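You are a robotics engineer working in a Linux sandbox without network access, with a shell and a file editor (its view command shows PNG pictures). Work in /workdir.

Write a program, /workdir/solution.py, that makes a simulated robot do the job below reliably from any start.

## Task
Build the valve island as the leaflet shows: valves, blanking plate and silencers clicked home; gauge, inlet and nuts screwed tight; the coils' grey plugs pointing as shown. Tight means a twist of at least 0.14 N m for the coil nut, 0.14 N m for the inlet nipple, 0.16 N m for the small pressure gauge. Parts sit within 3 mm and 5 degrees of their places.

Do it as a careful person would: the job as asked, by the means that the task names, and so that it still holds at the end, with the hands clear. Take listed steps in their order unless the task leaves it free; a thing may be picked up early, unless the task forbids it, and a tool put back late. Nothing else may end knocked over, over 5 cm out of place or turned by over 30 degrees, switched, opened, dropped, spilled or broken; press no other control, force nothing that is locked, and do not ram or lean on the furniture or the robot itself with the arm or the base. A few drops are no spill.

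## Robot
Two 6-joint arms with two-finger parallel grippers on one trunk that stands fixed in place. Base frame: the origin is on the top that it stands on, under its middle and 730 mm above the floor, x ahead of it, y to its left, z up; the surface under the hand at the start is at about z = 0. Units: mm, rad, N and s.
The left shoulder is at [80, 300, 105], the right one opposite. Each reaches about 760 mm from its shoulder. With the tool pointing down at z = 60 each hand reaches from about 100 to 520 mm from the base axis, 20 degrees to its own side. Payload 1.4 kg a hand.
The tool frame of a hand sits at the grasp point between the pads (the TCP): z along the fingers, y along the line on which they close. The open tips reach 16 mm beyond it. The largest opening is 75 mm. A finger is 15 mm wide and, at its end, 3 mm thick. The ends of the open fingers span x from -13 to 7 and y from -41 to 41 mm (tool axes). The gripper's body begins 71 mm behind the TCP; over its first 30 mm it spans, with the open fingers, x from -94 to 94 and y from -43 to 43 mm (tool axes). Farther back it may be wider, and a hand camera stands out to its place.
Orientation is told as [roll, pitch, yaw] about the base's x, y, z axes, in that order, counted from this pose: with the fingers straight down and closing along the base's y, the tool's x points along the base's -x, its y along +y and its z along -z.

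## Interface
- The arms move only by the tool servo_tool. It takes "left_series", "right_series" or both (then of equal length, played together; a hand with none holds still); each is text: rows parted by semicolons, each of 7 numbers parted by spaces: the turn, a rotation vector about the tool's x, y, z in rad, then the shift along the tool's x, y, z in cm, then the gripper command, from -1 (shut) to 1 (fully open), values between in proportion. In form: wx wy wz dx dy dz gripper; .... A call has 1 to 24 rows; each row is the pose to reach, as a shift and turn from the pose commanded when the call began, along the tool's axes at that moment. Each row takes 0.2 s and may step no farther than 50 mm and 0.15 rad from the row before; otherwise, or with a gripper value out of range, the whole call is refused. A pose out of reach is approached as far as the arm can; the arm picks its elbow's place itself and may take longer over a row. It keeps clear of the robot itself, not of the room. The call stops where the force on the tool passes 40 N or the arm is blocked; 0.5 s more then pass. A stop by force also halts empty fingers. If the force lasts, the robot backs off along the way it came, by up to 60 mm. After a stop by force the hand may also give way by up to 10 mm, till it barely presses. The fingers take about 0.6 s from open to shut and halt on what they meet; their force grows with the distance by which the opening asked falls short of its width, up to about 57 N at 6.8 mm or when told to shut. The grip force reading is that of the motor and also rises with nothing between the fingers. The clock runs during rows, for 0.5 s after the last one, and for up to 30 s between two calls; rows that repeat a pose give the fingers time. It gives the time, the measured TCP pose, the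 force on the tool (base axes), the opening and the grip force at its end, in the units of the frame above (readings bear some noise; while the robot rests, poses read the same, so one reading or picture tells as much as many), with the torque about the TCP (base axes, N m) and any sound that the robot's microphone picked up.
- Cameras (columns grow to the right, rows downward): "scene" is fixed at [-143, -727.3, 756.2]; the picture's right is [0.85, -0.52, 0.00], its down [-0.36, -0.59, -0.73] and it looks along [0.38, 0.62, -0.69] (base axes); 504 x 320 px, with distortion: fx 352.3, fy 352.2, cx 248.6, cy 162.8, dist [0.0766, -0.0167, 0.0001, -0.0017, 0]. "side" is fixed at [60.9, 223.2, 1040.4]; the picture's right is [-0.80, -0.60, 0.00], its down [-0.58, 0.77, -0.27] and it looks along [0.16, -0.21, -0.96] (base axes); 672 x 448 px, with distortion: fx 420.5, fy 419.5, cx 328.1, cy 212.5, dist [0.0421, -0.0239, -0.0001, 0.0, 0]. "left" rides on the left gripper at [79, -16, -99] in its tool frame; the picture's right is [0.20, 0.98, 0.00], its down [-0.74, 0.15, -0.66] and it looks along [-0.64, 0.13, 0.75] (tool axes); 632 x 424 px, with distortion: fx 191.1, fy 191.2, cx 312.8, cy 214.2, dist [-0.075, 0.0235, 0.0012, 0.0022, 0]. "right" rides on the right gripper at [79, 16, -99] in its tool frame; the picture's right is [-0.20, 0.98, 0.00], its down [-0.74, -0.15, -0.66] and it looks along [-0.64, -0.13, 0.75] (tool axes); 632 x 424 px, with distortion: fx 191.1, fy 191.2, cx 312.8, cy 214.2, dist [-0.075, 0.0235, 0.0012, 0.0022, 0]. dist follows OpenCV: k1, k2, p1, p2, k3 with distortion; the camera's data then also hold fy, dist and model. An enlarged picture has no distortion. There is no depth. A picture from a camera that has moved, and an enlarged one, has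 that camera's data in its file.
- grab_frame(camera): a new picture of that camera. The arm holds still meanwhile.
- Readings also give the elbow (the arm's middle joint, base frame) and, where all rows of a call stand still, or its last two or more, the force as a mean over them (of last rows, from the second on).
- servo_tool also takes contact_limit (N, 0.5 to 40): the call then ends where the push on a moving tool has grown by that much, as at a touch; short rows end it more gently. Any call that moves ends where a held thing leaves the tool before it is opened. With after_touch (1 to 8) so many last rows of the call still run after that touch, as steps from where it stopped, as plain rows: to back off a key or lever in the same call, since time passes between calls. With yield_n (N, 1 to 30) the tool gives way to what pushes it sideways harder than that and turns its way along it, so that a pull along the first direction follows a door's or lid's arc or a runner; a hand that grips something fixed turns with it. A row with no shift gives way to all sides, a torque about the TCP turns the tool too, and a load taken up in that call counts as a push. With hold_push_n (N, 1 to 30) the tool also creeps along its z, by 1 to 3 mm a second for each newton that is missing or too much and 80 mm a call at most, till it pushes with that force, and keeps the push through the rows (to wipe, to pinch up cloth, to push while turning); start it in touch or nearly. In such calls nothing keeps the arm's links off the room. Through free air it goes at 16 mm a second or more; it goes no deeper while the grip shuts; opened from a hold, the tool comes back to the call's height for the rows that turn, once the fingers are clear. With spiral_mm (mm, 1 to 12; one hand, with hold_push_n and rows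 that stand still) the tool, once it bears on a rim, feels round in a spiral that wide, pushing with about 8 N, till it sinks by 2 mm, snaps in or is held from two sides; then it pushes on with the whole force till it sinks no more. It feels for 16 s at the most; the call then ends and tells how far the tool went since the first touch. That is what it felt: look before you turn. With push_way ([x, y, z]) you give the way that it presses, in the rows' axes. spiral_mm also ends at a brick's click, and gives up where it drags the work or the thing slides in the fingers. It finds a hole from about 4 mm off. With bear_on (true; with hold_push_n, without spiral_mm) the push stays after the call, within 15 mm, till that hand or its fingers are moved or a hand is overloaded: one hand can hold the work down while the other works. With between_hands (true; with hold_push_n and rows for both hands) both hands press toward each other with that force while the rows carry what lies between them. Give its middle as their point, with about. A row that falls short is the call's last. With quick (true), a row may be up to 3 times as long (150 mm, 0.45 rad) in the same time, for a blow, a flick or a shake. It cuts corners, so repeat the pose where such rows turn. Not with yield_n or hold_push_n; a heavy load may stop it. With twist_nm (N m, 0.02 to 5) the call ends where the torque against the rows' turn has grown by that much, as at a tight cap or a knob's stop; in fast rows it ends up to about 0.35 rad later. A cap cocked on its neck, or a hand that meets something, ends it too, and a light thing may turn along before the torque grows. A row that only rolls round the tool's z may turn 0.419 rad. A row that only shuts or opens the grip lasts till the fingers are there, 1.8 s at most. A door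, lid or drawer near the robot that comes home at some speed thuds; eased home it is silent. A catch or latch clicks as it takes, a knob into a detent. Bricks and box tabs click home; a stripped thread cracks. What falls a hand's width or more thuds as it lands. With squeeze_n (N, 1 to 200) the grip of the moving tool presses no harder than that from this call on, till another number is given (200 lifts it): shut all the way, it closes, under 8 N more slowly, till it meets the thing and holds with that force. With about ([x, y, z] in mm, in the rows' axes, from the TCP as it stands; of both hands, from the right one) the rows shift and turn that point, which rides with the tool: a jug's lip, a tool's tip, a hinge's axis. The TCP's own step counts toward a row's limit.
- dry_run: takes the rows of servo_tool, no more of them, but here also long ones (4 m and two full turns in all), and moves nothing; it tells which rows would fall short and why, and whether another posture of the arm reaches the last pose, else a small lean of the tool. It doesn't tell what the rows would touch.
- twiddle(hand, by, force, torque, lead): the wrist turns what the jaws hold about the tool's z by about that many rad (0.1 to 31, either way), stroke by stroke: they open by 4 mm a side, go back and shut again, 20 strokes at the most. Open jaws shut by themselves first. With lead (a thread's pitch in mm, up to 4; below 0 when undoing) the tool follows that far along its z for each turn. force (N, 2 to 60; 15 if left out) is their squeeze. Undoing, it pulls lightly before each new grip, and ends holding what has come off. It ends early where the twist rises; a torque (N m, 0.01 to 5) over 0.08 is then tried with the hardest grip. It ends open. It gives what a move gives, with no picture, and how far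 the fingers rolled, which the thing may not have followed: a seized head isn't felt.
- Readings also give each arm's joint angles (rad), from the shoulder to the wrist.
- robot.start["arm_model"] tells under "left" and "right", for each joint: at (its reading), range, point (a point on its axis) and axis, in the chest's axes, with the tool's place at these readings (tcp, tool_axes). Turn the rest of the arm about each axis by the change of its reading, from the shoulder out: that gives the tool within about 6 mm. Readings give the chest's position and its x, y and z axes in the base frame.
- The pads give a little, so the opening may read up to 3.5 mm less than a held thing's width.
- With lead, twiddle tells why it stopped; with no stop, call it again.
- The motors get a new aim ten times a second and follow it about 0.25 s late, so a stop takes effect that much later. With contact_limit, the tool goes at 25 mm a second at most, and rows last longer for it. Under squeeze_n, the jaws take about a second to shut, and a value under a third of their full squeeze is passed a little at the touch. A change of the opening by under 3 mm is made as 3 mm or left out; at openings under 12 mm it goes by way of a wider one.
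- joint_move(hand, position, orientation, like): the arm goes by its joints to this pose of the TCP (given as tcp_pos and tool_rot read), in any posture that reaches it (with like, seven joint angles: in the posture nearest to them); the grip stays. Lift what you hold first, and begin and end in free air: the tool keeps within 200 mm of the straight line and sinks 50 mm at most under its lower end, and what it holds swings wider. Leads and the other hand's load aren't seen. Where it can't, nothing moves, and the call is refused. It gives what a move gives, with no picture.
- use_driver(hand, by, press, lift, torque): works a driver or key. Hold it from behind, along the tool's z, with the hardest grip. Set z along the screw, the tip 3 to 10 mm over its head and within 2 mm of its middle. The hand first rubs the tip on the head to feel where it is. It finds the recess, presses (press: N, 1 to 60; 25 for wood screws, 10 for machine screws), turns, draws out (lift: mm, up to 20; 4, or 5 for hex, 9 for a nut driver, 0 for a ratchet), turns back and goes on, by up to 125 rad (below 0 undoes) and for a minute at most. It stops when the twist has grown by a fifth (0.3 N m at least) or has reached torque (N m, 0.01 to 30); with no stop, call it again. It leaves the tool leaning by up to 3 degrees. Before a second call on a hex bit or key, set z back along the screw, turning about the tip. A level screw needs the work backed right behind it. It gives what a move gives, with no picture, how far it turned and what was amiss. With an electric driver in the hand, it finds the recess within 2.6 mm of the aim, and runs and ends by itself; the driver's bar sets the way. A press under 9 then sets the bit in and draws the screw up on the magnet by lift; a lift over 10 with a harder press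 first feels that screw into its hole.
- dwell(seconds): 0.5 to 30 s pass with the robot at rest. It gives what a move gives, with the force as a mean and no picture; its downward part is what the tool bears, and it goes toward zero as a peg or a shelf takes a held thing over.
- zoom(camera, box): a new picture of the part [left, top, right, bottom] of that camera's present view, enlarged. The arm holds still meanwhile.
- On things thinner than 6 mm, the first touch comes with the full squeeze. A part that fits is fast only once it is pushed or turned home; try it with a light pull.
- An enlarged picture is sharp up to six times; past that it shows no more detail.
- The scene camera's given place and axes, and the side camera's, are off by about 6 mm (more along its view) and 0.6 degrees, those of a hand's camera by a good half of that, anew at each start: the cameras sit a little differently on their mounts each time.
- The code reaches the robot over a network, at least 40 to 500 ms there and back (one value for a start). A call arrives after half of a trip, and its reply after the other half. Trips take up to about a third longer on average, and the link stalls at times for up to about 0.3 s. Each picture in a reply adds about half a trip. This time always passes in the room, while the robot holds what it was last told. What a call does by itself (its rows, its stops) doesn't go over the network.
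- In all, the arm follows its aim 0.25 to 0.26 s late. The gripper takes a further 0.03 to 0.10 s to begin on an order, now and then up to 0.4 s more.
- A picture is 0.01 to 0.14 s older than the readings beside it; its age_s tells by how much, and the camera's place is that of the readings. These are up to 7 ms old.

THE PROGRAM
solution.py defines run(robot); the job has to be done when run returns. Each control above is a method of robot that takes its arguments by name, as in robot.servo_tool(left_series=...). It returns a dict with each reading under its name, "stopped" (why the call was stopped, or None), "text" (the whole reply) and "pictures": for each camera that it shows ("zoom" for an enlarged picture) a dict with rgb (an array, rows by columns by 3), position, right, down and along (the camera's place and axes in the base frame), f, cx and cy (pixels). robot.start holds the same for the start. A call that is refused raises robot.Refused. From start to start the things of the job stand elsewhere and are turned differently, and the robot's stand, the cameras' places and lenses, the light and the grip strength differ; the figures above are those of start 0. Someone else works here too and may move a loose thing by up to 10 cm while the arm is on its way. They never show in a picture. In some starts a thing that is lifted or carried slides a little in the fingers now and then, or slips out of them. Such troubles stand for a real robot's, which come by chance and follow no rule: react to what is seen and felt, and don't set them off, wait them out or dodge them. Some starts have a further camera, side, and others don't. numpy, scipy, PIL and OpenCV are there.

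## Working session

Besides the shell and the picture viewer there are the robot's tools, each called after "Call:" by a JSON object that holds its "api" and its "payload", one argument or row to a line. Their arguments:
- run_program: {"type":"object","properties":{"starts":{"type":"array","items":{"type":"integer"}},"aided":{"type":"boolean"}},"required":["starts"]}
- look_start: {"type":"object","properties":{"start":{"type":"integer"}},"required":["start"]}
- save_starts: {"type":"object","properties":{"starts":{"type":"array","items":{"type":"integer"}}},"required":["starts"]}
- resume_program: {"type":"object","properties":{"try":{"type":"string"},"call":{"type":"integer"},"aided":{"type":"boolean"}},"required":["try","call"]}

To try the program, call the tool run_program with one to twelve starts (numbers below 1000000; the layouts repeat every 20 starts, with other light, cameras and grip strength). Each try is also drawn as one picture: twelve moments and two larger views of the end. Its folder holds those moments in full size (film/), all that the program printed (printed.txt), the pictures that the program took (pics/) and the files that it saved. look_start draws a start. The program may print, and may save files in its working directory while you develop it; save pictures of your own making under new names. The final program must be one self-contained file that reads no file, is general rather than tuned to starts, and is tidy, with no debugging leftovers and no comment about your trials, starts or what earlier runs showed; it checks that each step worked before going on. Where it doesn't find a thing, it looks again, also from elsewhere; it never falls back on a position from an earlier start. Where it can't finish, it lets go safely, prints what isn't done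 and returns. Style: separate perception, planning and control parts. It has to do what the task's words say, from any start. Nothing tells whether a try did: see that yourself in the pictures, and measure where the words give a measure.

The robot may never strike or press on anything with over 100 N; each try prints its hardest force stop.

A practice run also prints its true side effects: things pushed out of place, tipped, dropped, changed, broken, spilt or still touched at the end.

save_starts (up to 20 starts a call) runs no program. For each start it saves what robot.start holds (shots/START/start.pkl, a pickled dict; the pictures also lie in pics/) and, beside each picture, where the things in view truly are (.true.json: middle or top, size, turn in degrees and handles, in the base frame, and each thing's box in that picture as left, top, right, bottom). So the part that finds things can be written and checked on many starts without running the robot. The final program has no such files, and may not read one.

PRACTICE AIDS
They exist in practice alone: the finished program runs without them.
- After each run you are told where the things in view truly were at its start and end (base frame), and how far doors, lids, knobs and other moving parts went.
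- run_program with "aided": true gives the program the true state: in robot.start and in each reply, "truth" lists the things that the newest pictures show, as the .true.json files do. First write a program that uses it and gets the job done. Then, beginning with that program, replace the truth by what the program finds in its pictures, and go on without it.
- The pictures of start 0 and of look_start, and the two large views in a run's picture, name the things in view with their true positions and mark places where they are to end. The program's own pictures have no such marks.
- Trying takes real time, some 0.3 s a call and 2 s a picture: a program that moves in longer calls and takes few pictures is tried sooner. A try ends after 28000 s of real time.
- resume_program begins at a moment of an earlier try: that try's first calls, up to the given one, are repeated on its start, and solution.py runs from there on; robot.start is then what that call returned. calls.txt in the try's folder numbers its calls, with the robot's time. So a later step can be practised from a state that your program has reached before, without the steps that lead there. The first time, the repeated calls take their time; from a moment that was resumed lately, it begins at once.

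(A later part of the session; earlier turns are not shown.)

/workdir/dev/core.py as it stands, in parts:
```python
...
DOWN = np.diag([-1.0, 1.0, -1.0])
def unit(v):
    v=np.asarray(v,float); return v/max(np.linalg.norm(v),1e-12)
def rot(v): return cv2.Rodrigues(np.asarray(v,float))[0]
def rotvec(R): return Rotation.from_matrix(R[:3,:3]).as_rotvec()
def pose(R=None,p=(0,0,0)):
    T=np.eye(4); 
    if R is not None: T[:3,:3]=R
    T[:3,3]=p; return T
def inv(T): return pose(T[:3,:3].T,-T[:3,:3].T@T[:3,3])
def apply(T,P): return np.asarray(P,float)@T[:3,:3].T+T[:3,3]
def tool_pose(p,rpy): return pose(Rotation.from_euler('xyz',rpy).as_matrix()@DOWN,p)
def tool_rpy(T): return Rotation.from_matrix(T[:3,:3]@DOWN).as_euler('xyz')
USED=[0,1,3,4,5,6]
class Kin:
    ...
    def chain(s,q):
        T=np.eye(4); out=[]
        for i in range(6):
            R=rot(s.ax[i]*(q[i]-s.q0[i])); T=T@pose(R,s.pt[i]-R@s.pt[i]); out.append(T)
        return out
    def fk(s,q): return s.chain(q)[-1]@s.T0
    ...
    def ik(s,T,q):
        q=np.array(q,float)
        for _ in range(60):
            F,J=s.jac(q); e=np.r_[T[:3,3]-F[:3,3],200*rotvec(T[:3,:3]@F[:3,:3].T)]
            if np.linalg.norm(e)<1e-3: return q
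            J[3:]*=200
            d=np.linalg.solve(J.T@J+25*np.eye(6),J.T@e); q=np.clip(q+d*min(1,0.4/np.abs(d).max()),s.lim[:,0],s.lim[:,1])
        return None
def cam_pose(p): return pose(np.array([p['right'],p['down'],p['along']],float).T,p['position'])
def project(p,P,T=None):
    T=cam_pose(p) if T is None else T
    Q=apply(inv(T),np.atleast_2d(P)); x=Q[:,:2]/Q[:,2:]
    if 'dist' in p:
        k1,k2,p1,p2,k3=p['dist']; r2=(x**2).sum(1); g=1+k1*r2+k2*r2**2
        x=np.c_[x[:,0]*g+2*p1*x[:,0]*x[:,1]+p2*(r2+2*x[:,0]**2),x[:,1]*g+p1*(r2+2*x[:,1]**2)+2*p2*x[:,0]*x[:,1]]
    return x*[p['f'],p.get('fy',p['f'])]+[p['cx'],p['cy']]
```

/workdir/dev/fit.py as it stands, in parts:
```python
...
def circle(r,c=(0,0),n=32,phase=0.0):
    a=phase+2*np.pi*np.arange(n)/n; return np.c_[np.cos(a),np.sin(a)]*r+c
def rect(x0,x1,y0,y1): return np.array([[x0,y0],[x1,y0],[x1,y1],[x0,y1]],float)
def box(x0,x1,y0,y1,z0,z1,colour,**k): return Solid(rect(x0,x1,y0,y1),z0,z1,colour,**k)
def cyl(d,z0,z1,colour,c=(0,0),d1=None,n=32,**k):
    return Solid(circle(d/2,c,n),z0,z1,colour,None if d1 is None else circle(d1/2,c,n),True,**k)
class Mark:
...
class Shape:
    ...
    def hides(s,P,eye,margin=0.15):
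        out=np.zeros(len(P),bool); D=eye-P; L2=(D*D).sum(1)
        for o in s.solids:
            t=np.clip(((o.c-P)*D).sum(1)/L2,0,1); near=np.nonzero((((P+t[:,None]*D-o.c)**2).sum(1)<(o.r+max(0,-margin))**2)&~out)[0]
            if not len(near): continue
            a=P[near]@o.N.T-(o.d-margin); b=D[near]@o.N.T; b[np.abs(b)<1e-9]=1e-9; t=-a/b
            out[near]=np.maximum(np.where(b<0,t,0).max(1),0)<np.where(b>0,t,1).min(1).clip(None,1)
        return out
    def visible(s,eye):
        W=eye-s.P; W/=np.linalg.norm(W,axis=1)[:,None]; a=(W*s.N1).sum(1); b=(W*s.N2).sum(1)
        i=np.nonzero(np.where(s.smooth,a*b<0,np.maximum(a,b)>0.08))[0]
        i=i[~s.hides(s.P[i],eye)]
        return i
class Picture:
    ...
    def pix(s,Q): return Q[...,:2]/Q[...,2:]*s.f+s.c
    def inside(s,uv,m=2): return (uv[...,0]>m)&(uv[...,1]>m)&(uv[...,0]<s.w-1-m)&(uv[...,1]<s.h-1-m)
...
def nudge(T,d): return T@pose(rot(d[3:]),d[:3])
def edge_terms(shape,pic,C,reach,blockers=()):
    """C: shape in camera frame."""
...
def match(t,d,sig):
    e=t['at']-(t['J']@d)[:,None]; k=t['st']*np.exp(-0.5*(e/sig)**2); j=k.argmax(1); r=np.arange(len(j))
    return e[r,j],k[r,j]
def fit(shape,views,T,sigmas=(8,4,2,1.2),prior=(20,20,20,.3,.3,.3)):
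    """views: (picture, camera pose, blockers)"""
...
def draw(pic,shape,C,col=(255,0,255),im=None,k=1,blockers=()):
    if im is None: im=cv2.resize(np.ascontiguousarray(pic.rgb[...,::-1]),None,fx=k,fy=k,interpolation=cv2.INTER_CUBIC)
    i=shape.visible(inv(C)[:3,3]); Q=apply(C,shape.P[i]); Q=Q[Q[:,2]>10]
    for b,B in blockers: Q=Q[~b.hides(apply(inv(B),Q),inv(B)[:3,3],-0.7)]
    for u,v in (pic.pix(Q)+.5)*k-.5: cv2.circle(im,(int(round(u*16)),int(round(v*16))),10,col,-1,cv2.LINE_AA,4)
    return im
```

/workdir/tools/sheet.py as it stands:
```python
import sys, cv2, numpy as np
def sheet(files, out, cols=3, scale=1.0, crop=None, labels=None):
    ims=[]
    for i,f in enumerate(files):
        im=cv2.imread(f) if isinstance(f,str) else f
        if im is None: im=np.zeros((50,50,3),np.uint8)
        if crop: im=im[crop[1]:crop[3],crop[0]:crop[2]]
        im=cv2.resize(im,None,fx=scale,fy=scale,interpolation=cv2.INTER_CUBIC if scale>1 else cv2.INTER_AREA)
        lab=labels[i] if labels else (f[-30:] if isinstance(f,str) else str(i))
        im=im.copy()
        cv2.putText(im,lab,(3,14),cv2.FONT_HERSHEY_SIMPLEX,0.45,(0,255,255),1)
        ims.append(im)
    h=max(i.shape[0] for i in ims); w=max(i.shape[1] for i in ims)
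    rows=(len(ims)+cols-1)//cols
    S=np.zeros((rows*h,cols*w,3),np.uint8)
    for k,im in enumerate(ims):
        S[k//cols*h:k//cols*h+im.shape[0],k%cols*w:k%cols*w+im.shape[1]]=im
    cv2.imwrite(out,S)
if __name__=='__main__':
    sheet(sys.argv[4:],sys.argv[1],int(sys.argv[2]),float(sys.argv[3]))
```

```bash
cd /workdir; cat >> dev/fit.py <<'E'
def shift_search(shape,pic,C,reach,blockers=(),rolls=(0,),keep=3,n=250):
    """camera-side turns that bring the model's edges onto the picture's"""
    i=shape.visible(inv(C)[:3,3]); Q=apply(C,shape.P[i]); ok=(Q[:,2]>20)&pic.inside(pic.pix(Q))
    for b,B in blockers: ok[ok]=~b.hides(apply(inv(B),Q[ok]),inv(B)[:3,3],-0.7)
    i=i[ok]
    if len(i)<8: return [C]
    i=i[np.searchsorted(np.cumsum(shape.len[i]),(np.arange(n)+.5)/n*shape.len[i].sum())]
    Q=apply(C,shape.P[i]); Dq=shape.D[i]@C[:3,:3].T
    k=max(1.0,reach/14); small=cv2.resize(pic.tone,None,fx=1/k,fy=1/k,interpolation=cv2.INTER_AREA); small=cv2.GaussianBlur(small,(0,0),0.6)
    gx=cv2.Sobel(small,cv2.CV_32F,1,0)/8; gy=cv2.Sobel(small,cv2.CV_32F,0,1)/8
    maps=[]
    for a in np.arange(8)*np.pi/8:
        g=((gx*np.cos(a)+gy*np.sin(a))**2).sum(2); maps.append(g/(g+0.08**2))
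    maps=np.array(maps); 
    w=unit(Q.mean(0)); e1=unit(np.cross([0,1,0],w)); e2=np.cross(w,e1); m=int(reach/k); g=np.arange(-m,m+1)*k/pic.f*w[2]**1.5
    out=[]
    for r in rolls:
        R0=rot(w*r); uv=pic.pix(Q@R0.T); t=pic.pix((Q+.01*Dq)@R0.T)-uv; b=np.round((np.arctan2(t[:,1],t[:,0])+np.pi/2)/(np.pi/8)).astype(int)%8
        V=(g[:,None,None]*e1+g[None,:,None]*e2).reshape(-1,3); Rs=Rotation.from_rotvec(V).as_matrix()@R0
        U=np.round((pic.pix(np.einsum('kij,nj->kni',Rs,Q))+.5)/k-.5).astype(int)
        S=maps[b[None],U[...,1].clip(0,small.shape[0]-1),U[...,0].clip(0,small.shape[1]-1)].mean(1).reshape(len(g),len(g)).astype(np.float32)
        pk=np.nonzero((S>=cv2.dilate(S,np.ones((3,3)))).ravel())[0]
        out+=[(S.ravel()[j],Rs[j]) for j in pk]
    out.sort(key=lambda x:-x[0])
    return [pose(R)@C for _,R in out[:keep]]
def bundle(make,par,views,sigmas=(2,1.5,1,1),fixed=(),prior=(20,20,20,.3,.3,.3),verbose=True):
    """views: [picture, C, blockers]; returns par"""
    par=dict(par); names=[k for k in par if k not in fixed]
    for sig in sigmas:
        sh=make(par,None); dP=[]
        for k in names:
            q=dict(par); q[k]+=0.01; dP.append((make(q,sh.counts).P-sh.P)/0.01)
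        dP=np.array(dP); n=len(names)
        terms=[edge_terms(sh,v[0],v[1],2.5*sig,v[2]) for v in views]
        for t in terms:
            if t: t['J']=np.c_[t['J'],np.einsum('knj,nj->nk',dP[:,t['i']],t['g'])]
        d=[np.zeros(6) for v in views]; x=np.zeros(n)
        for _ in range(5):
            Hs=np.eye(n)/2**2; bs=-x/2**2; keep=[]; scs=[]
            for t,di in zip(terms,d):
                if not t: keep.append(None); continue
                e,k=match(t,np.r_[di,x],sig); w=k*t['w']/sig**2/4; H=(t['J']*w[:,None]).T@t['J']; b=t['J'].T@(w*e); scs.append(k@t['w']/t['w'].sum())
                A=np.linalg.inv(H[:6,:6]+np.diag(1/np.array(prior)**2)); Hs+=H[6:,6:]-H[6:,:6]@A@H[:6,6:]; bs+=b[6:]-H[6:,:6]@A@b[:6]; keep.append((A,H[:6,6:],b[:6]))
            dx=np.linalg.solve(Hs,bs); x+=dx
            for di,kp in zip(d,keep):
                if kp: di+=kp[0]@(kp[2]-kp[1]@dx)
        for v,di in zip(views,d): v[1]=nudge(v[1],di)
        for k,xi in zip(names,x): par[k]+=xi
        if verbose: print(sig,round(np.mean(scs),3),{k:round(float(par[k]),2) for k in names})
    return par
E
cat > dev/t2.py <<'E'
import pickle,sys,glob,time; sys.path[:0]=['tools','dev']
from fit import *
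from sheet import sheet
def make(p,counts=None):
    S=[box(-146,146,-p['fw'],p['fw'],p['f0'],4,'alu'),box(-p['bl'],p['bl'],-p['bw'],p['bw'],4,p['h'],'alu')]
    M=[Mark(circle(p['di']/2,(p['xi'],0),24),p['h'],'hole'),Mark(circle(p['dg']/2,(p['xg'],0),24),p['h'],'hole'),Mark(rect(p['t0'],p['t1'],p['t2'],p['t3']),p['h'],'blue')]
    for s in(-1,1):
        M.append(Mark(circle(p['ds']/2,(p['xs'],s*p['ys']),16),p['h'],'hole'))
        for k in range(4): S.append(cyl(p['d'],p['h'],p['hs'],'brass',(p['x0']+k*p['pitch'],s*p['y']),n=16,d1=p['d1']))
    return Shape(S,M,4.0,counts)
par=dict(fw=50,f0=0,bl=141,bw=33.3,h=32,di=15,xi=123,dg=11,xg=-122,t0=112,t1=135,t2=-31.5,t3=-14,ds=7.5,xs=87.5,ys=21,d=8,d1=7.5,hs=40,x0=-75,pitch=42,y=15)
if __name__=='__main__':
  sh=make(par); views=[]; meta=[]
  for run in('runs/005_start26','runs/005_start32'):
    D=pickle.load(open(run+'/cal.pkl','rb')); man=D['start']['truth'][0]; M=pose(rot([0,0,np.radians(man['yaw'])]),[*man['centre'][:2],0])
    for l in D['log']:
        p=Picture(l['pic']); C=inv(p.T)@M
        res=[fit(sh,[(p,np.eye(4),[])],c,(8,5,3,2,1.2)) for c in shift_search(sh,p,C,0.14*p.f,rolls=(-.08,-.04,0,.04,.08))]
        C,sc,_=max(res,key=lambda r:r[1]); views.append([p,C,[]]); meta.append(dict(run=run,sc=sc,M=M,**{k:l[k] for k in l if k!='pic'},Tc=p.T)); p._tone=None
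  print(np.round([m['sc'] for m in meta],2))
  good=[v for v,m in zip(views,meta) if m['sc']>0.5]
  par=bundle(make,par,good[::2],(2,1.5,1,1,1))
  sh=make(par)
  for v,m in zip(views,meta): m['C'],m['sc'],m['H']=fit(sh,[(v[0],np.eye(4),[])],v[1],(3,2,1,1)); v[0]._tone=None
  pickle.dump(meta,open('dev/cal_meta.pkl','wb'))
  sheet([draw(views[i][0],sh,meta[i]['C'],k=1.5) for i in(1,5,41,90)],'v/a.png',2,1)
E
time python3 dev/t2.py
```

```text
[0.84 0.73 0.69 0.73 0.68 0.76 0.73 0.68 0.77 0.65 0.68 0.74 0.66 0.64
 0.66 0.7  0.6  0.71 0.67 0.66 0.7  0.81 0.71 0.88 0.87 0.77 0.7  0.85
 0.68 0.77 0.75 0.81 0.72 0.71 0.66 0.89 0.71 0.85 0.8  0.79 0.62 0.9
 0.65 0.63 0.59 0.69 0.62 0.75 0.64 0.83 0.6  0.87 0.59 0.62 0.64 0.59
 0.66 0.9  0.84 0.77 0.67 0.77 0.7  0.76 0.61 0.75 0.74 0.76 0.62 0.72
 0.67 0.86 0.66 0.64 0.65 0.61 0.67 0.64 0.6  0.78 0.77 0.72 0.85 0.66
 0.79 0.84 0.82 0.74 0.6  0.82 0.76 0.82 0.72 0.82 0.82 0.76 0.73 0.9
 0.73 0.79 0.76 0.66 0.76 0.77 0.72 0.67 0.78 0.84 0.84 0.82 0.61 0.71
 0.74 0.8  0.89 0.9  0.87 0.84 0.72 0.78 0.64 0.64 0.81 0.68 0.65 0.85
 0.68 0.73 0.71 0.73 0.74 0.82 0.68 0.75 0.77 0.71 0.73 0.74 0.69 0.71
 0.79 0.67 0.74 0.74 0.63 0.77 0.72 0.78 0.69 0.75 0.78 0.72 0.65 0.81
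 0.8  0.66 0.78 0.77 0.63 0.82]
2 0.831 {'fw': 49.78, 'f0': 2.07, 'bl': 141.74, 'bw': 33.4, 'h': 32.24, 'di': 14.04, 'xi': 123.85, 'dg': 10.13, 'xg': -121.66, 't0': 112.19, 't1': 136.15, 't2': -31.76, 't3': -14.13, 'ds': 6.26, 'xs': 88.04, 'ys': 20.78, 'd': 6.7, 'd1': 7.66, 'hs': 39.34, 'x0': -75.02, 'pitch': 41.95, 'y': 14.88}
1.5 0.795 {'fw': 49.83, 'f0': 2.81, 'bl': 142.06, 'bw': 33.43, 'h': 32.27, 'di': 14.02, 'xi': 124.17, 'dg': 10.15, 'xg': -121.88, 't0': 112.49, 't1': 136.46, 't2': -31.75, 't3': -14.14, 'ds': 6.25, 'xs': 88.36, 'ys': 20.8, 'd': 6.69, 'd1': 7.74, 'hs': 39.4, 'x0': -75.02, 'pitch': 42.04, 'y': 14.88}
1 0.739 {'fw': 49.79, 'f0': 3.86, 'bl': 142.23, 'bw': 33.51, 'h': 31.56, 'di': 13.98, 'xi': 124.33, 'dg': 10.16, 'xg': -122.08, 't0': 112.66, 't1': 136.62, 't2': -31.81, 't3': -14.19, 'ds': 6.24, 'xs': 88.54, 'ys': 20.85, 'd': 6.8, 'd1': 7.81, 'hs': 38.6, 'x0': -75.13, 'pitch': 42.13, 'y': 14.92}
1 0.759 {'fw': 49.71, 'f0': 3.84, 'bl': 142.19, 'bw': 33.6, 'h': 30.33, 'di': 13.97, 'xi': 124.29, 'dg': 10.17, 'xg': -122.03, 't0': 112.6, 't1': 136.54, 't2': -31.92, 't3': -14.24, 'ds': 6.25, 'xs': 88.49, 'ys': 20.93, 'd': 6.91, 'd1': 7.86, 'hs': 37.22, 'x0': -75.22, 'pitch': 42.15, 'y': 14.98}
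1 0.794 {'fw': 49.69, 'f0': 3.77, 'bl': 142.11, 'bw': 33.68, 'h': 29.4, 'di': 14.0, 'xi': 124.2, 'dg': 10.18, 'xg': -121.98, 't0': 112.54, 't1': 136.47, 't2': -32.04, 't3': -14.31, 'ds': 6.26, 'xs': 88.42, 'ys': 20.98, 'd': 6.96, 'd1': 7.88, 'hs': 36.22, 'x0': -75.21, 'pitch': 42.14, 'y': 15.02}
real	0m35.233s
user	0m33.148s
sys	0m1.819s
```

View /workdir/v/a.png

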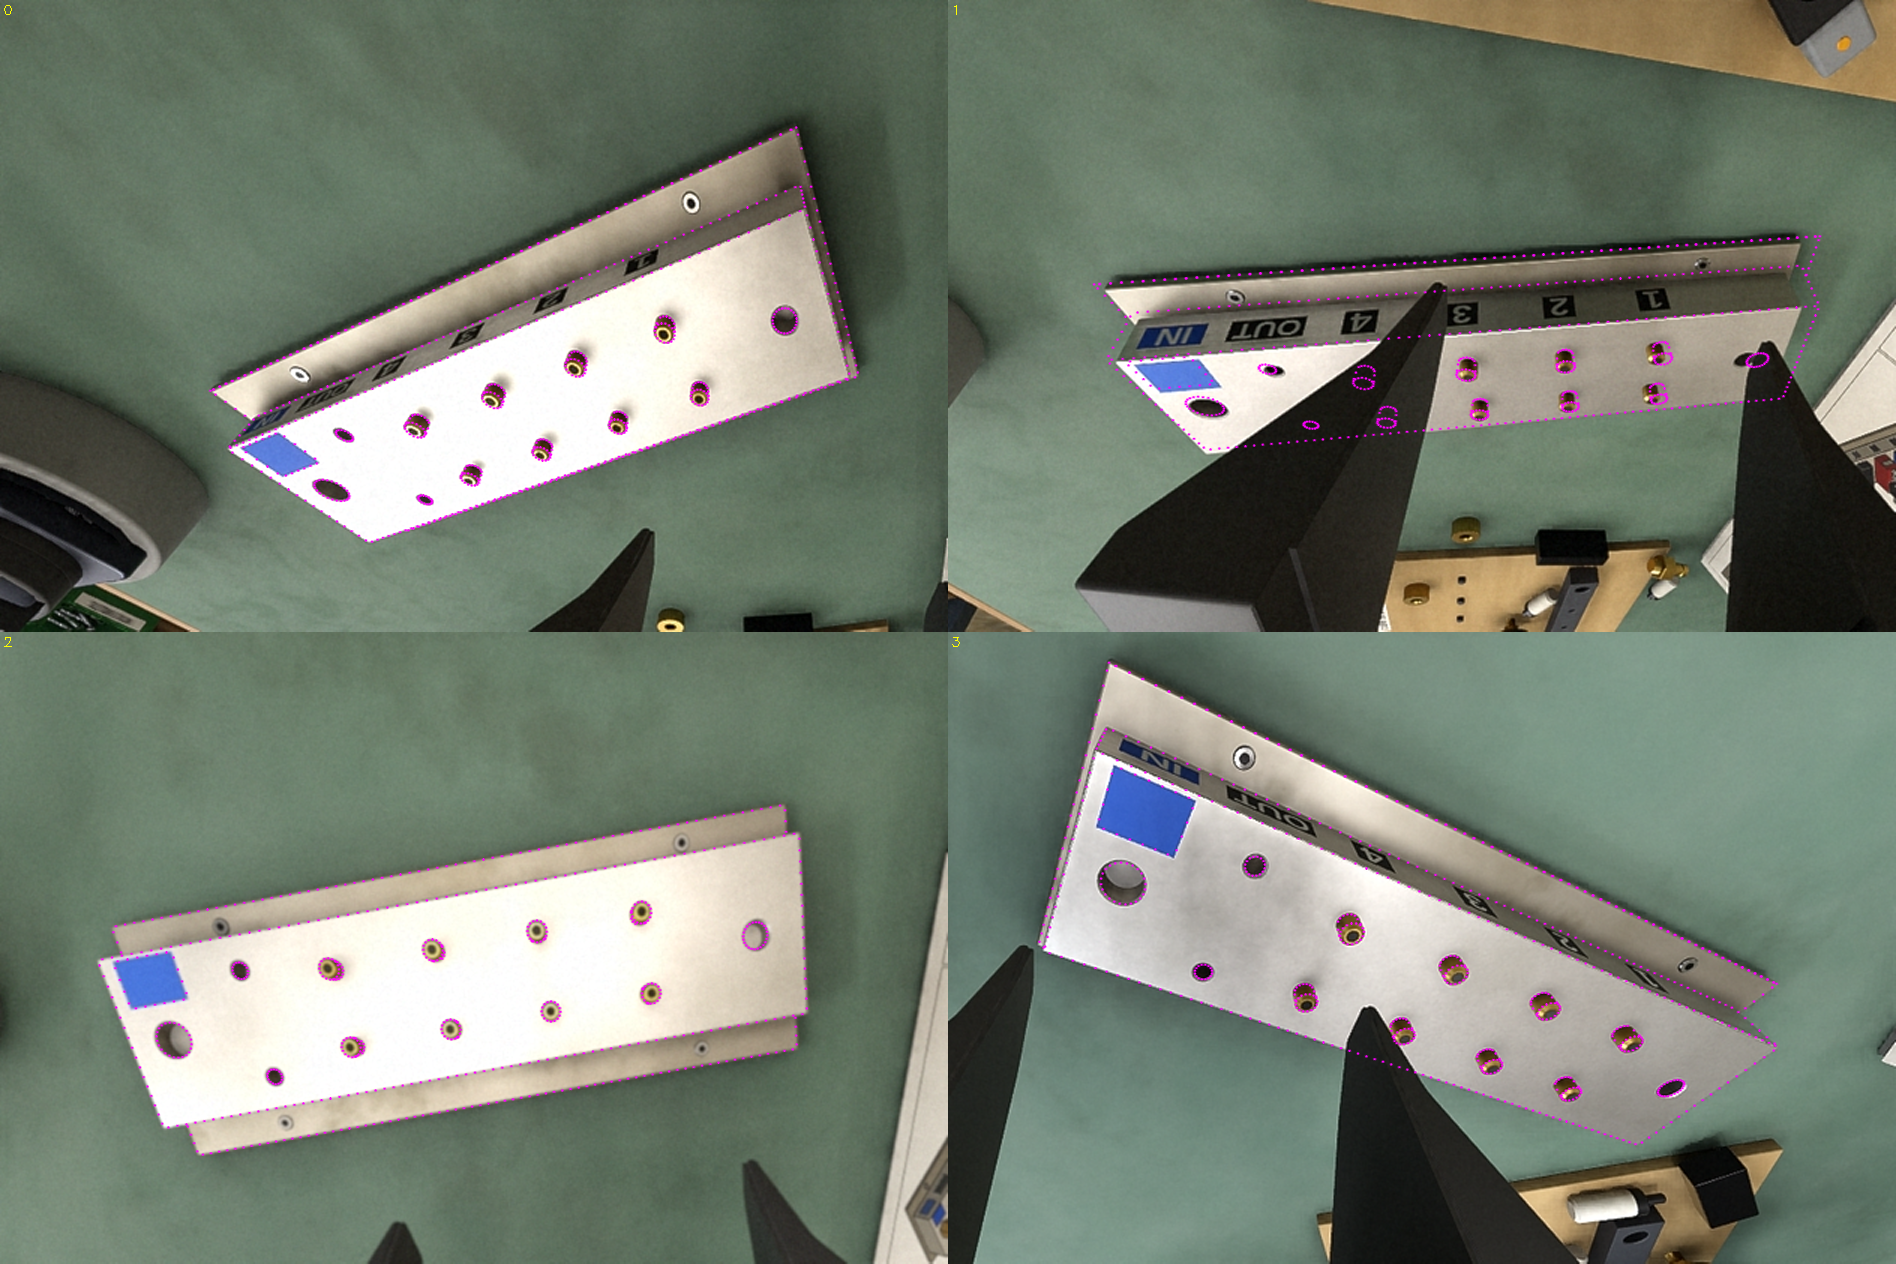

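```bash
cd /workdir; sed -i "s/box(-146,146,-p\['fw'\],p\['fw'\],p\['f0'\],4,'alu'),box(-p\['bl'\],p\['bl'\],-p\['bw'\],p\['bw'\],4,/box(-146,146,-p['fw'],p['fw'],0,p['f0'],'alu'),box(-p['bl'],p['bl'],-p['bw'],p['bw'],p['f0'],/; s/^par=.*/par=dict(fw=50,f0=8,bl=142,bw=34,h=33,di=14,xi=124,dg=10.2,xg=-122,t0=112.5,t1=136.5,t2=-32,t3=-14.3,ds=6.3,xs=88.4,ys=21,d=7.6,d1=7.6,hs=40,x0=-75,pitch=42,y=15)/; s/good\[::2\],(2,1.5,1,1,1))/good[::2],(1.5,1,1,1,1,1,1),fixed=('hs',))/" dev/t2.py; python3 dev/t2.py | tail -8
```

```text
 0.86 0.86 0.8  0.87 0.71 0.8 ]
1.5 0.825 {'fw': 49.83, 'f0': 8.61, 'bl': 142.18, 'bw': 33.8, 'h': 33.63, 'di': 14.02, 'xi': 124.27, 'dg': 10.23, 'xg': -122.12, 't0': 112.55, 't1': 136.53, 't2': -32.15, 't3': -14.35, 'ds': 6.27, 'xs': 88.39, 'ys': 21.07, 'd': 6.99, 'd1': 7.9, 'x0': -75.46, 'pitch': 42.18, 'y': 15.08}
1 0.777 {'fw': 49.83, 'f0': 8.61, 'bl': 142.15, 'bw': 33.78, 'h': 33.59, 'di': 13.98, 'xi': 124.22, 'dg': 10.17, 'xg': -122.07, 't0': 112.54, 't1': 136.5, 't2': -32.11, 't3': -14.33, 'ds': 6.24, 'xs': 88.37, 'ys': 21.05, 'd': 6.97, 'd1': 7.93, 'x0': -75.47, 'pitch': 42.19, 'y': 15.07}
1 0.776 {'fw': 49.84, 'f0': 8.62, 'bl': 142.15, 'bw': 33.78, 'h': 33.59, 'di': 13.98, 'xi': 124.22, 'dg': 10.17, 'xg': -122.07, 't0': 112.54, 't1': 136.51, 't2': -32.11, 't3': -14.33, 'ds': 6.24, 'xs': 88.37, 'ys': 21.05, 'd': 6.97, 'd1': 7.93, 'x0': -75.47, 'pitch': 42.19, 'y': 15.07}
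1 0.777 {'fw': 49.84, 'f0': 8.62, 'bl': 142.15, 'bw': 33.78, 'h': 33.59, 'di': 13.98, 'xi': 124.22, 'dg': 10.17, 'xg': -122.07, 't0': 112.54, 't1': 136.51, 't2': -32.11, 't3': -14.33, 'ds': 6.24, 'xs': 88.37, 'ys': 21.05, 'd': 6.97, 'd1': 7.93, 'x0': -75.47, 'pitch': 42.19, 'y': 15.07}
1 0.776 {'fw': 49.84, 'f0': 8.62, 'bl': 142.15, 'bw': 33.78, 'h': 33.59, 'di': 13.98, 'xi': 124.22, 'dg': 10.16, 'xg': -122.07, 't0': 112.54, 't1': 136.51, 't2': -32.11, 't3': -14.33, 'ds': 6.24, 'xs': 88.37, 'ys': 21.05, 'd': 6.97, 'd1': 7.93, 'x0': -75.47, 'pitch': 42.19, 'y': 15.07}
1 0.777 {'fw': 49.84, 'f0': 8.63, 'bl': 142.15, 'bw': 33.78, 'h': 33.59, 'di': 13.98, 'xi': 124.22, 'dg': 10.17, 'xg': -122.07, 't0': 112.54, 't1': 136.51, 't2': -32.11, 't3': -14.33, 'ds': 6.24, 'xs': 88.37, 'ys': 21.05, 'd': 6.97, 'd1': 7.93, 'x0': -75.47, 'pitch': 42.19, 'y': 15.07}
1 0.776 {'fw': 49.84, 'f0': 8.62, 'bl': 142.15, 'bw': 33.78, 'h': 33.59, 'di': 13.98, 'xi': 124.22, 'dg': 10.16, 'xg': -122.07, 't0': 112.54, 't1': 136.51, 't2': -32.11, 't3': -14.33, 'ds': 6.24, 'xs': 88.37, 'ys': 21.05, 'd': 6.97, 'd1': 7.93, 'x0': -75.47, 'pitch': 42.19, 'y': 15.07}
```

```bash
cd /workdir; cat > dev/t3.py <<'E'
import pickle,sys,glob,time; sys.path[:0]=['tools','dev']
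from fit import *
np.set_printoptions(precision=2,suppress=True,linewidth=200)
meta=pickle.load(open('dev/cal_meta.pkl','rb'))
for run in('runs/005_start26','runs/005_start32'):
  S=pickle.load(open(run+'/cal.pkl','rb'))['start']
  for hand in('left','right'):
    K=Kin(S['arm_model'][hand],np.array(S['chest position']))
    rows=[]
    for m in meta:
        if m['run']!=run or m['hand']!=hand or m['sc']<0.62: continue
        r=m['r']; q=np.array(r[hand+'_joint angles'])[USED]; T=tool_pose(r[hand+'_tcp_pos'],r[hand+'_tool_rot']); F=K.fk(q)
        X=inv(T)@m['Tc']; Tt=m['M']@inv(m['C'])@inv(X); qt=K.ik(Tt,q)
        rows.append(np.r_[F[:3,3]-T[:3,3],np.degrees(rotvec(F@inv(T))),X[:3,3],np.degrees(q-m['qc']),Tt[:3,3]-T[:3,3],np.degrees(rotvec(Tt@inv(T))),np.degrees(qt-q) if qt is not None else np.full(6,np.nan),np.degrees(q)])
    A=np.array(rows); print(run,hand,len(A))
    for n,s in(('fk-read',slice(0,6)),('X',slice(6,9)),('q-cmd',slice(9,15)),('true-read',slice(15,21)),('dq',slice(21,27))): print('  ',n,np.nanmean(A[:,s],0),np.nanstd(A[:,s],0))
    if hand=='left' and '26' in run: print(A[:22,21:])
E
python3 dev/t3.py
```

```text
runs/005_start26 left 40
   fk-read [ 0.21  0.05 -0.1   0.02  0.02 -0.  ] [0.22 0.22 0.23 0.06 0.05 0.06]
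   X [  79.01  -16.62 -100.53] [0.26 0.33 0.16]
   q-cmd [-0.05 -0.07  0.04 -0.03 -0.01 -0.05] [0.19 0.54 0.44 0.29 0.35 0.29]
   true-read [ 4.5  12.52 -5.57  1.83  3.36  1.62] [2.75 3.03 2.42 0.7  0.42 0.37]
   dq [-2.88  1.6  -0.61  2.59 -1.51 -1.11] [0.78 0.81 1.08 0.56 0.51 0.76]
[[ -2.19   0.16   0.82   2.63  -1.26  -0.18  58.1   15.53  82.51  81.47  89.78  79.93]
 [ -2.25   2.52  -2.82   4.    -1.96  -0.56  44.92  26.81  56.09  80.67  83.08 -65.32]
 [ -2.77   1.92  -1.22   3.02  -1.18  -0.91  55.69  24.92  76.49  79.13  89.38 -46.98]
 [ -3.27   0.93   0.63   2.85  -2.07  -1.96  50.71   0.11  86.4   78.09  76.6   -9.51]
 [ -3.11   2.11  -0.7    2.14  -1.29  -1.19  53.8    2.01  97.57  79.7   89.61 -90.01]
 [ -3.33   2.27  -1.24   2.84  -2.33  -2.    49.68  -4.53 107.72  59.87  94.08 -42.4 ]
 [ -3.58   1.49   0.05   2.18  -1.15  -1.61  65.72   3.21 102.1   74.6   90.18 -62.51]
 [ -3.04   0.73   0.71   2.37  -1.87  -1.52  58.21  15.18  83.19  72.42  86.17  -9.63]
 [ -1.97   2.39  -1.87   2.92  -1.18  -0.26  48.87  19.19  77.98  82.62  89.73 -92.07]
 [ -3.81   1.05   0.16   1.71  -3.26  -1.78  66.41 -14.78 116.08  46.29 103.71 -81.7 ]
 [ -2.6    2.15  -1.6    2.96  -1.38  -1.    49.68  24.01  75.4   80.27  90.18 -45.72]
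 [ -4.04   1.5   -0.15   2.17  -1.8   -2.08  64.52  -7.28 110.29  67.61  97.52 -54.89]
 [ -3.61   1.1    0.38   2.14  -1.28  -1.57  64.23   6.7   94.82  77.98  90.41 -41.31]
 [ -1.97   1.79  -1.69   3.05  -1.11  -0.32  57.3   20.23  82.1   64.29 103.3  -80.62]
 [ -3.46   0.76   0.63   1.94  -1.37  -1.51  59.87  14.78  88.98  76.49  90.18 -16.67]
 [ -2.26   2.27  -2.36   3.17  -1.43  -0.47  50.08  31.8   64.92  81.47  96.49 -69.79]
 [   nan    nan    nan    nan    nan    nan  46.18  20.91  73.11  85.89  90.3  -75.4 ]
 [ -2.17   0.87   0.01   3.1   -1.16  -0.76  35.18   8.08 105.08  70.07  55.69  61.02]
 [ -2.91   2.18  -1.12   2.38  -1.34  -0.94  48.59  10.31  86.69  82.79  89.9  -77.29]
 [ -4.78   1.11   0.01   1.41  -2.56  -2.76  60.22 -18.39  94.71  85.6  108.   -62.8 ]
 [ -2.44   2.46  -1.16   2.14  -1.13  -0.76  45.72   1.78  96.77  80.9   90.13 -98.49]
 [   nan    nan    nan    nan    nan    nan  33.    27.22  72.59  85.49  66.   -40.51]]
runs/005_start26 right 37
   fk-read [ 0.24  0.1   0.03 -0.01  0.    0.  ] [0.26 0.18 0.31 0.07 0.06 0.05]
   X [ 79.35  16.29 -99.16] [0.67 0.56 0.28]
   q-cmd [-0.   -0.05  0.02 -0.04  0.01 -0.04] [0.2  0.5  0.46 0.29 0.39 0.28]
   true-read [-3.6   3.33  4.01 -0.73 -2.87  1.26] [2.13 3.34 2.3  0.51 0.27 0.41]
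   dq [ 2.4  -0.99  0.3  -0.54  2.78  0.72] [0.97 0.9  1.16 0.72 0.68 0.86]
runs/005_start32 left 40
   fk-read [-0.09 -0.18 -0.14 -0.01 -0.01  0.01] [0.23 0.24 0.27 0.07 0.06 0.08]
   X [  79.19  -16.54 -101.05] [0.47 0.53 0.19]
   q-cmd [ 0.05 -0.    0.04 -0.12  0.02  0.03] [0.11 0.48 0.45 0.22 0.36 0.27]
   true-read [-1.92 -8.75 -4.61 -1.51 -1.26  0.16] [3.18 4.76 3.37 0.38 0.45 0.22]
   dq [ 1.26 -0.69  1.94 -3.39  0.09  1.42] [0.93 0.89 1.08 0.5  0.56 0.84]
runs/005_start32 right 40
   fk-read [-0.09 -0.22 -0.16 -0.01  0.01 -0.01] [0.23 0.18 0.24 0.06 0.06 0.04]
   X [ 79.36  15.9  -99.06] [0.87 0.72 0.4 ]
   q-cmd [-0.04 -0.11  0.11  0.01 -0.01 -0.07] [0.13 0.52 0.46 0.43 0.29 0.27]
   true-read [ 1.11 -5.81  3.   -2.79 -0.22  2.7 ] [4.28 4.19 3.31 0.78 0.62 0.46]
   dq [ 0.23  1.1  -2.13  3.    1.58 -2.92] [0.97 0.6  0.92 0.61 0.38 0.97]
```

```bash
cd /workdir; cat > dev/t3.py <<'E'
import pickle,sys,glob,time; sys.path[:0]=['tools','dev']
from fit import *
from scipy.optimize import least_squares
np.set_printoptions(precision=2,suppress=True,linewidth=200)
meta=pickle.load(open('dev/cal_meta.pkl','rb'))
import os
if not os.path.exists('dev/starts.pkl'):
    pickle.dump({run:{k:v for k,v in pickle.load(open(run+'/cal.pkl','rb'))['start'].items() if k!='pictures'} for run in('runs/005_start26','runs/005_start32')},open('dev/starts.pkl','wb'))
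SS=pickle.load(open('dev/starts.pkl','rb'))
def grav(K,q):
    ch=K.chain(q); P=[apply(ch[i],K.pt[i]) for i in range(6)]; T=ch[5]@K.T0
    masses=[(1,(P[1]+P[2])/2,1.5),(2,(P[2]+P[3])/2,1.0),(3,P[4],0.45),(4,P[5],0.4),(5,apply(T,[8,0,-95]),0.8)]
    return np.array([sum(m*9.81e-3*(ch[i][:3,:3]@K.ax[i])@np.cross(c-P[i],[0,0,-1]) for j,c,m in masses if j>=i) for i in range(6)])
for run,S in SS.items():
  for hand in('left','right'):
    K=Kin(S['arm_model'][hand],np.array(S['chest position']))
    ms=[m for m in meta if m['run']==run and m['hand']==hand]
    for i,m in enumerate(ms):
        r=m['r']; m['q']=np.array(r[hand+'_joint angles'])[USED]; m['T']=tool_pose(r[hand+'_tcp_pos'],r[hand+'_tool_rot'])
    Xs=[inv(m['T'])@m['Tc'] for m in ms]; X0=pose(Rotation.from_matrix([x[:3,:3] for x in Xs]).mean().as_matrix(),np.mean([x[:3,3] for x in Xs],0))
    K.lim=K.lim+[-.2,.2]
    for i,m in enumerate(ms):
        m['q2']=K.ik(m['Tc']@inv(X0),m['q']); m['g']=grav(K,m['q']); m['dir']=np.sign(m['q']-ms[i-1]['q']) if i else np.zeros(6)
    print(run,hand,'q2-q std (mrad)',np.std([m['q2']-m['q'] for m in ms],0)*1000, 'X0',X0[:3,3])
    ms=[m for m in ms if m['sc']>0.66]
    def res(x,use,qk,raw=False):
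        M=nudge(ms[0]['M'],x[:6]*[1,1,1,.01,.01,.01]); X=nudge(X0,x[6:12]*[1,1,1,.01,.01,.01]); out=[]
        for m in ms:
            q=m[qk]; dq=x[12:18]+x[18:24]*m['g']*('g' in use)+x[24:30]*m['dir']*('d' in use)+x[30:36]*np.tanh(m['g']/.1)*('s' in use)+('e' in use)*(x[36:42]*np.sin(q)+x[42:48]*np.cos(q))+('l' in use)*x[36:42]*(q-K.q0)
            E=inv(m['C'])@inv(K.fk(q+dq*.01)@X)@M
            out.append(np.r_[E[:3,3],rotvec(E)*200])
        if raw: return np.array(out)
        return np.r_[np.ravel(out),x[:6]/[.5,.5,.2,.1,.1,.6]*.3,x[6:12]/[3,3,3,.5,.5,.5]*.3,x[12:]/4*.3]
    for use,qk in(('','q'),('','q2'),('g','q2'),('gd','q2'),('gs','q2'),('gl','q2'),('ge','q2'),('gdse','q2')):
        o=least_squares(res,np.zeros(48),args=(use,qk),loss='soft_l1',f_scale=.5,max_nfev=12); R=res(o.x,use,qk,True)
        print('  ',use,qk,'mad',np.median(np.abs(R),0)*1.48)
        if use in('g','gdse'): print('     ',o.x.reshape(-1,6)[:(4 if use=='g' else 8)].round(2).tolist())
E
time python3 dev/t3.py
```

```text
runs/005_start26 left q2-q std (mrad) [0.84 1.15 1.63 1.06 0.64 0.82] X0 [  79.01  -16.62 -100.53]
    q mad [0.82 0.49 0.45 0.72 0.42 0.8 ]
    q2 mad [0.92 0.58 0.37 0.76 0.46 0.75]
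   g q2 mad [0.76 0.42 0.3  0.71 0.5  0.66]
      [[1.92, -2.37, -0.8, 0.14, -1.17, 4.39], [4.6, -1.92, 1.71, 0.88, 0.21, -0.82], [-4.56, 0.29, 0.97, 4.4, -3.48, 2.21], [0.0, 0.02, -0.01, 1.08, 1.37, 1.08]]
   gd q2 mad [0.41 0.33 0.32 0.62 0.35 0.41]
   gs q2 mad [1.02 0.66 0.43 0.94 0.5  0.57]
   gl q2 mad [0.8  0.42 0.23 0.7  0.49 0.49]
   ge q2 mad [1.29 1.06 0.65 0.65 0.54 0.57]
   gdse q2 mad [1.94 1.74 1.27 0.78 0.6  0.57]
      [[0.81, 0.13, -0.28, 0.57, 1.5, 1.26], [1.1, 0.01, -0.5, 0.48, 0.79, -1.03], [-1.65, 0.35, 0.18, 1.17, -0.96, -0.01], [0.0, -0.1, 0.27, 0.03, -0.0, -0.04], [-0.35, -0.01, -0.04, -0.08, -0.09, -0.06], [0.0, 0.35, 0.18, -0.08, -0.07, -0.2], [-1.41, -0.16, 0.19, 1.2, -0.91, 0.05], [-0.81, 0.38, -0.18, 0.13, -0.1, -0.2]]
runs/005_start26 right q2-q std (mrad) [1.75 1.81 2.86 2.22 0.7  1.92] X0 [ 79.36  16.29 -99.17]
    q mad [0.73 0.47 0.63 1.24 0.61 0.64]
    q2 mad [0.61 0.65 0.45 0.97 0.47 0.71]
   g q2 mad [1.   1.3  0.52 1.02 0.74 0.75]
      [[-0.59, 0.13, -0.04, -1.11, -1.59, 0.54], [1.09, -1.1, -1.6, 0.74, 0.97, -1.31], [1.41, -0.41, -0.24, -0.61, 2.3, -0.19], [-0.0, 0.03, -0.18, 0.29, 0.18, -0.16]]
   gd q2 mad [0.24 0.37 0.53 0.9  0.47 0.37]
   gs q2 mad [0.6  0.72 0.5  0.87 0.58 0.81]
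   gl q2 mad [0.48 0.6  0.45 0.88 0.47 0.62]
   ge q2 mad [0.53 0.72 0.42 0.92 0.42 0.57]
   gdse q2 mad [0.29 0.3  0.39 0.91 0.43 0.26]
      [[-0.29, -0.05, -0.11, -0.64, -1.43, 1.47], [3.48, -0.0, -6.01, 0.27, 0.01, -0.18], [1.95, -0.61, 0.91, -1.98, 2.24, -1.95], [-0.0, 0.22, -0.49, 0.06, -1.06, -3.04], [-0.26, 0.02, -0.04, -0.0, -0.14, -0.03], [-0.0, -0.61, 0.91, 0.08, 0.25, 0.35], [0.16, -1.75, 0.43, 0.02, 0.55, -0.03], [-0.02, 0.56, -0.26, 0.73, 0.36, -0.2]]
runs/005_start32 left q2-q std (mrad) [1.41 1.22 1.94 1.03 0.79 1.66] X0 [  79.19  -16.54 -101.05]
    q mad [0.52 0.7  0.65 0.78 0.55 0.37]
    q2 mad [0.24 0.64 0.48 0.87 0.51 0.35]
   g q2 mad [0.36 0.8  0.43 0.78 0.48 0.33]
      [[-3.09, 0.05, 0.04, 1.24, -0.94, -1.27], [1.97, 0.78, 5.05, 0.36, 1.04, -0.4], [0.61, 0.12, 0.11, -3.21, -1.98, -1.06], [-0.0, 0.06, -0.03, 0.09, 0.67, 0.39]]
   gd q2 mad [0.36 0.68 0.41 0.72 0.48 0.2 ]
   gs q2 mad [0.33 0.88 0.42 0.82 0.45 0.33]
   gl q2 mad [0.4  0.9  0.41 0.73 0.5  0.39]
   ge q2 mad [0.17 0.55 0.51 0.82 0.39 0.28]
   gdse q2 mad [0.24 0.53 0.45 0.82 0.43 0.3 ]
      [[-3.76, 0.09, 0.02, 1.12, -0.64, -1.33], [2.2, 0.04, 5.77, 0.42, 0.92, -0.28], [0.56, -0.01, 0.12, -2.47, -1.45, -0.95], [-0.0, 0.09, -0.08, 0.23, 0.74, -0.73], [-0.16, 0.02, 0.01, -0.0, -0.14, -0.02], [0.0, -0.01, 0.12, -0.0, 0.03, 0.24], [0.57, 0.05, 0.05, -0.68, -0.29, -0.02], [-0.36, -0.34, -0.4, -0.51, -0.83, 0.16]]
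runs/005_start32 right q2-q std (mrad) [2.16 2.37 2.39 2.03 0.78 2.58] X0 [ 79.36  15.9  -99.06]
    q mad [0.63 0.77 0.46 1.7  0.5  0.54]
    q2 mad [0.84 0.84 0.55 1.71 0.68 0.59]
   g q2 mad [2.5  2.04 0.99 0.94 2.63 0.93]
      [[0.56, -0.03, -0.62, -1.51, -1.02, -1.66], [-0.44, -0.5, -1.42, 1.42, 1.05, -1.53], [-0.59, -0.34, 0.08, 1.89, 1.82, -2.29], [0.0, -0.11, 0.04, 0.27, -0.33, -0.12]]
   gd q2 mad [2.18 0.78 0.6  0.95 1.91 0.75]
   gs q2 mad [0.72 0.41 0.62 1.35 0.41 0.56]
   gl q2 mad [0.68 0.5  0.42 1.04 0.42 0.6 ]
   ge q2 mad [0.7  0.64 0.39 0.59 0.49 0.38]
   gdse q2 mad [1.77 0.72 0.86 0.78 2.32 0.58]
      [[0.44, 0.11, -0.43, -1.22, -0.83, -1.48], [-0.58, -0.73, -1.44, 1.23, 0.98, -1.32], [-0.3, -0.03, 0.06, 1.41, 0.93, -2.26], [0.0, -0.06, -0.15, 0.02, -0.05, -0.14], [-0.12, -0.11, 0.05, -0.41, -0.16, -0.22], [-0.0, -0.03, 0.06, -0.11, -0.13, -0.38], [-0.45, 0.0, 0.15, 1.26, 0.97, -0.16], [0.04, 0.02, 0.08, 0.53, 0.04, -0.91]]
real	1m45.130s
user	2m14.293s
sys	0m0.277s
```

```bash
cd /workdir; cat > solution.py <<'E'
import sys; sys.path.insert(0,'/workdir/dev')
from core import *
import pickle, time
def run(robot):
    S=robot.start
    rng=np.random.default_rng(1); log=[]
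    def shot(hand,box,tag,r,**k):
        z=robot.zoom(camera=hand,box=[int(x) for x in box])['pictures']['zoom']
        z['rgb']=cv2.imencode('.png',z['rgb'])[1]
        log.append(dict(hand=hand,tag=tag,r={k:v for k,v in r.items() if k not in('truth','text')},pic=z,**k))
    for hand in('left','right'):
        K=Kin(S['arm_model'][hand],np.array(S['chest position']))
        home=tool_pose(S[hand+'_tcp_pos'],S[hand+'_tool_rot'])
        pic=S['pictures'][hand]; X=inv(home)@cam_pose(pic)
        sg=1 if hand=='left' else -1
        robot.joint_move(hand=hand,position=[300,300*sg,170],orientation=[0,0,0])
        robot.joint_move(hand=hand,position=[230,60*sg,130],orientation=[0,0,-sg*1.0])
        for g in(1,0.3,-0.3,-1):
            r=robot.servo_tool(**{hand+'_series':'0 0 0 0 0 0 %f;0 0 0 0 0 0 %f'%(g,g)})
            shot(hand,[110,120,520,400],'fingers',r); shot(hand,[220,150,400,270],'fingers',r)
        robot.servo_tool(**{hand+'_series':'0 0 0 0 0 0 1'})
        robot.joint_move(hand=hand,position=[300,300*sg,170],orientation=[0,0,0])
        T=robot.grab_frame(camera=hand)['truth']
        seen={(t['name'],tuple(t['centre'])):t for t in T+S['truth']}
        for t in seen.values():
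            c=np.array(t['centre'])
            if c[1]*sg<0 or 'board' in t['name'] or 'mani' in t['name']: continue
            n=0; yaws=[]
            for trial in range(300):
                yaw=rng.uniform(-3.1,3.1)
                if any(abs((yaw-y+np.pi)%(2*np.pi)-np.pi)<0.7 for y in yaws): continue
                tilt=rng.normal(0,0.3,2)*(trial%2)
                R=rot([*tilt,0])@rot([0,0,yaw])@DOWN
                Tt=pose(R,c-R@[rng.uniform(0,50),0,rng.uniform(55,75)])
                if Tt[2,3]<(105 if sg>0 else 75) or Tt[0,3]>470 and abs(Tt[1,3])<300: continue
                q=K.ik(Tt,K.q0)
                if q is None or (q-K.lim[:,0]).min()<0.03 or (K.lim[:,1]-q).min()<0.03: continue
                C=Tt@X
                if C[0,3]>480 or C[2,3]<130 or abs(C[1,3])>560: continue
                try: r=robot.joint_move(hand=hand,position=[float(x) for x in Tt[:3,3]],orientation=[float(x) for x in tool_rpy(Tt)])
                except robot.Refused as e: continue
                r=robot.dwell(seconds=0.5)
                uv=project(pic,c,C)[0]; h=(max(t['size'])/2+26)/np.linalg.norm(c-C[:3,3])*191
                shot(hand,[uv[0]-h,max(0,uv[1]-h),uv[0]+h,uv[1]+h],t['name'],r,truth=t); n+=1; yaws.append(yaw)
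                if n>=3: break
        robot.joint_move(hand=hand,position=[300,300*sg,170],orientation=[0,0,0])
    pickle.dump(dict(log=log,start=S),open('parts.pkl','wb'))
E
```

```text
(no output)
```

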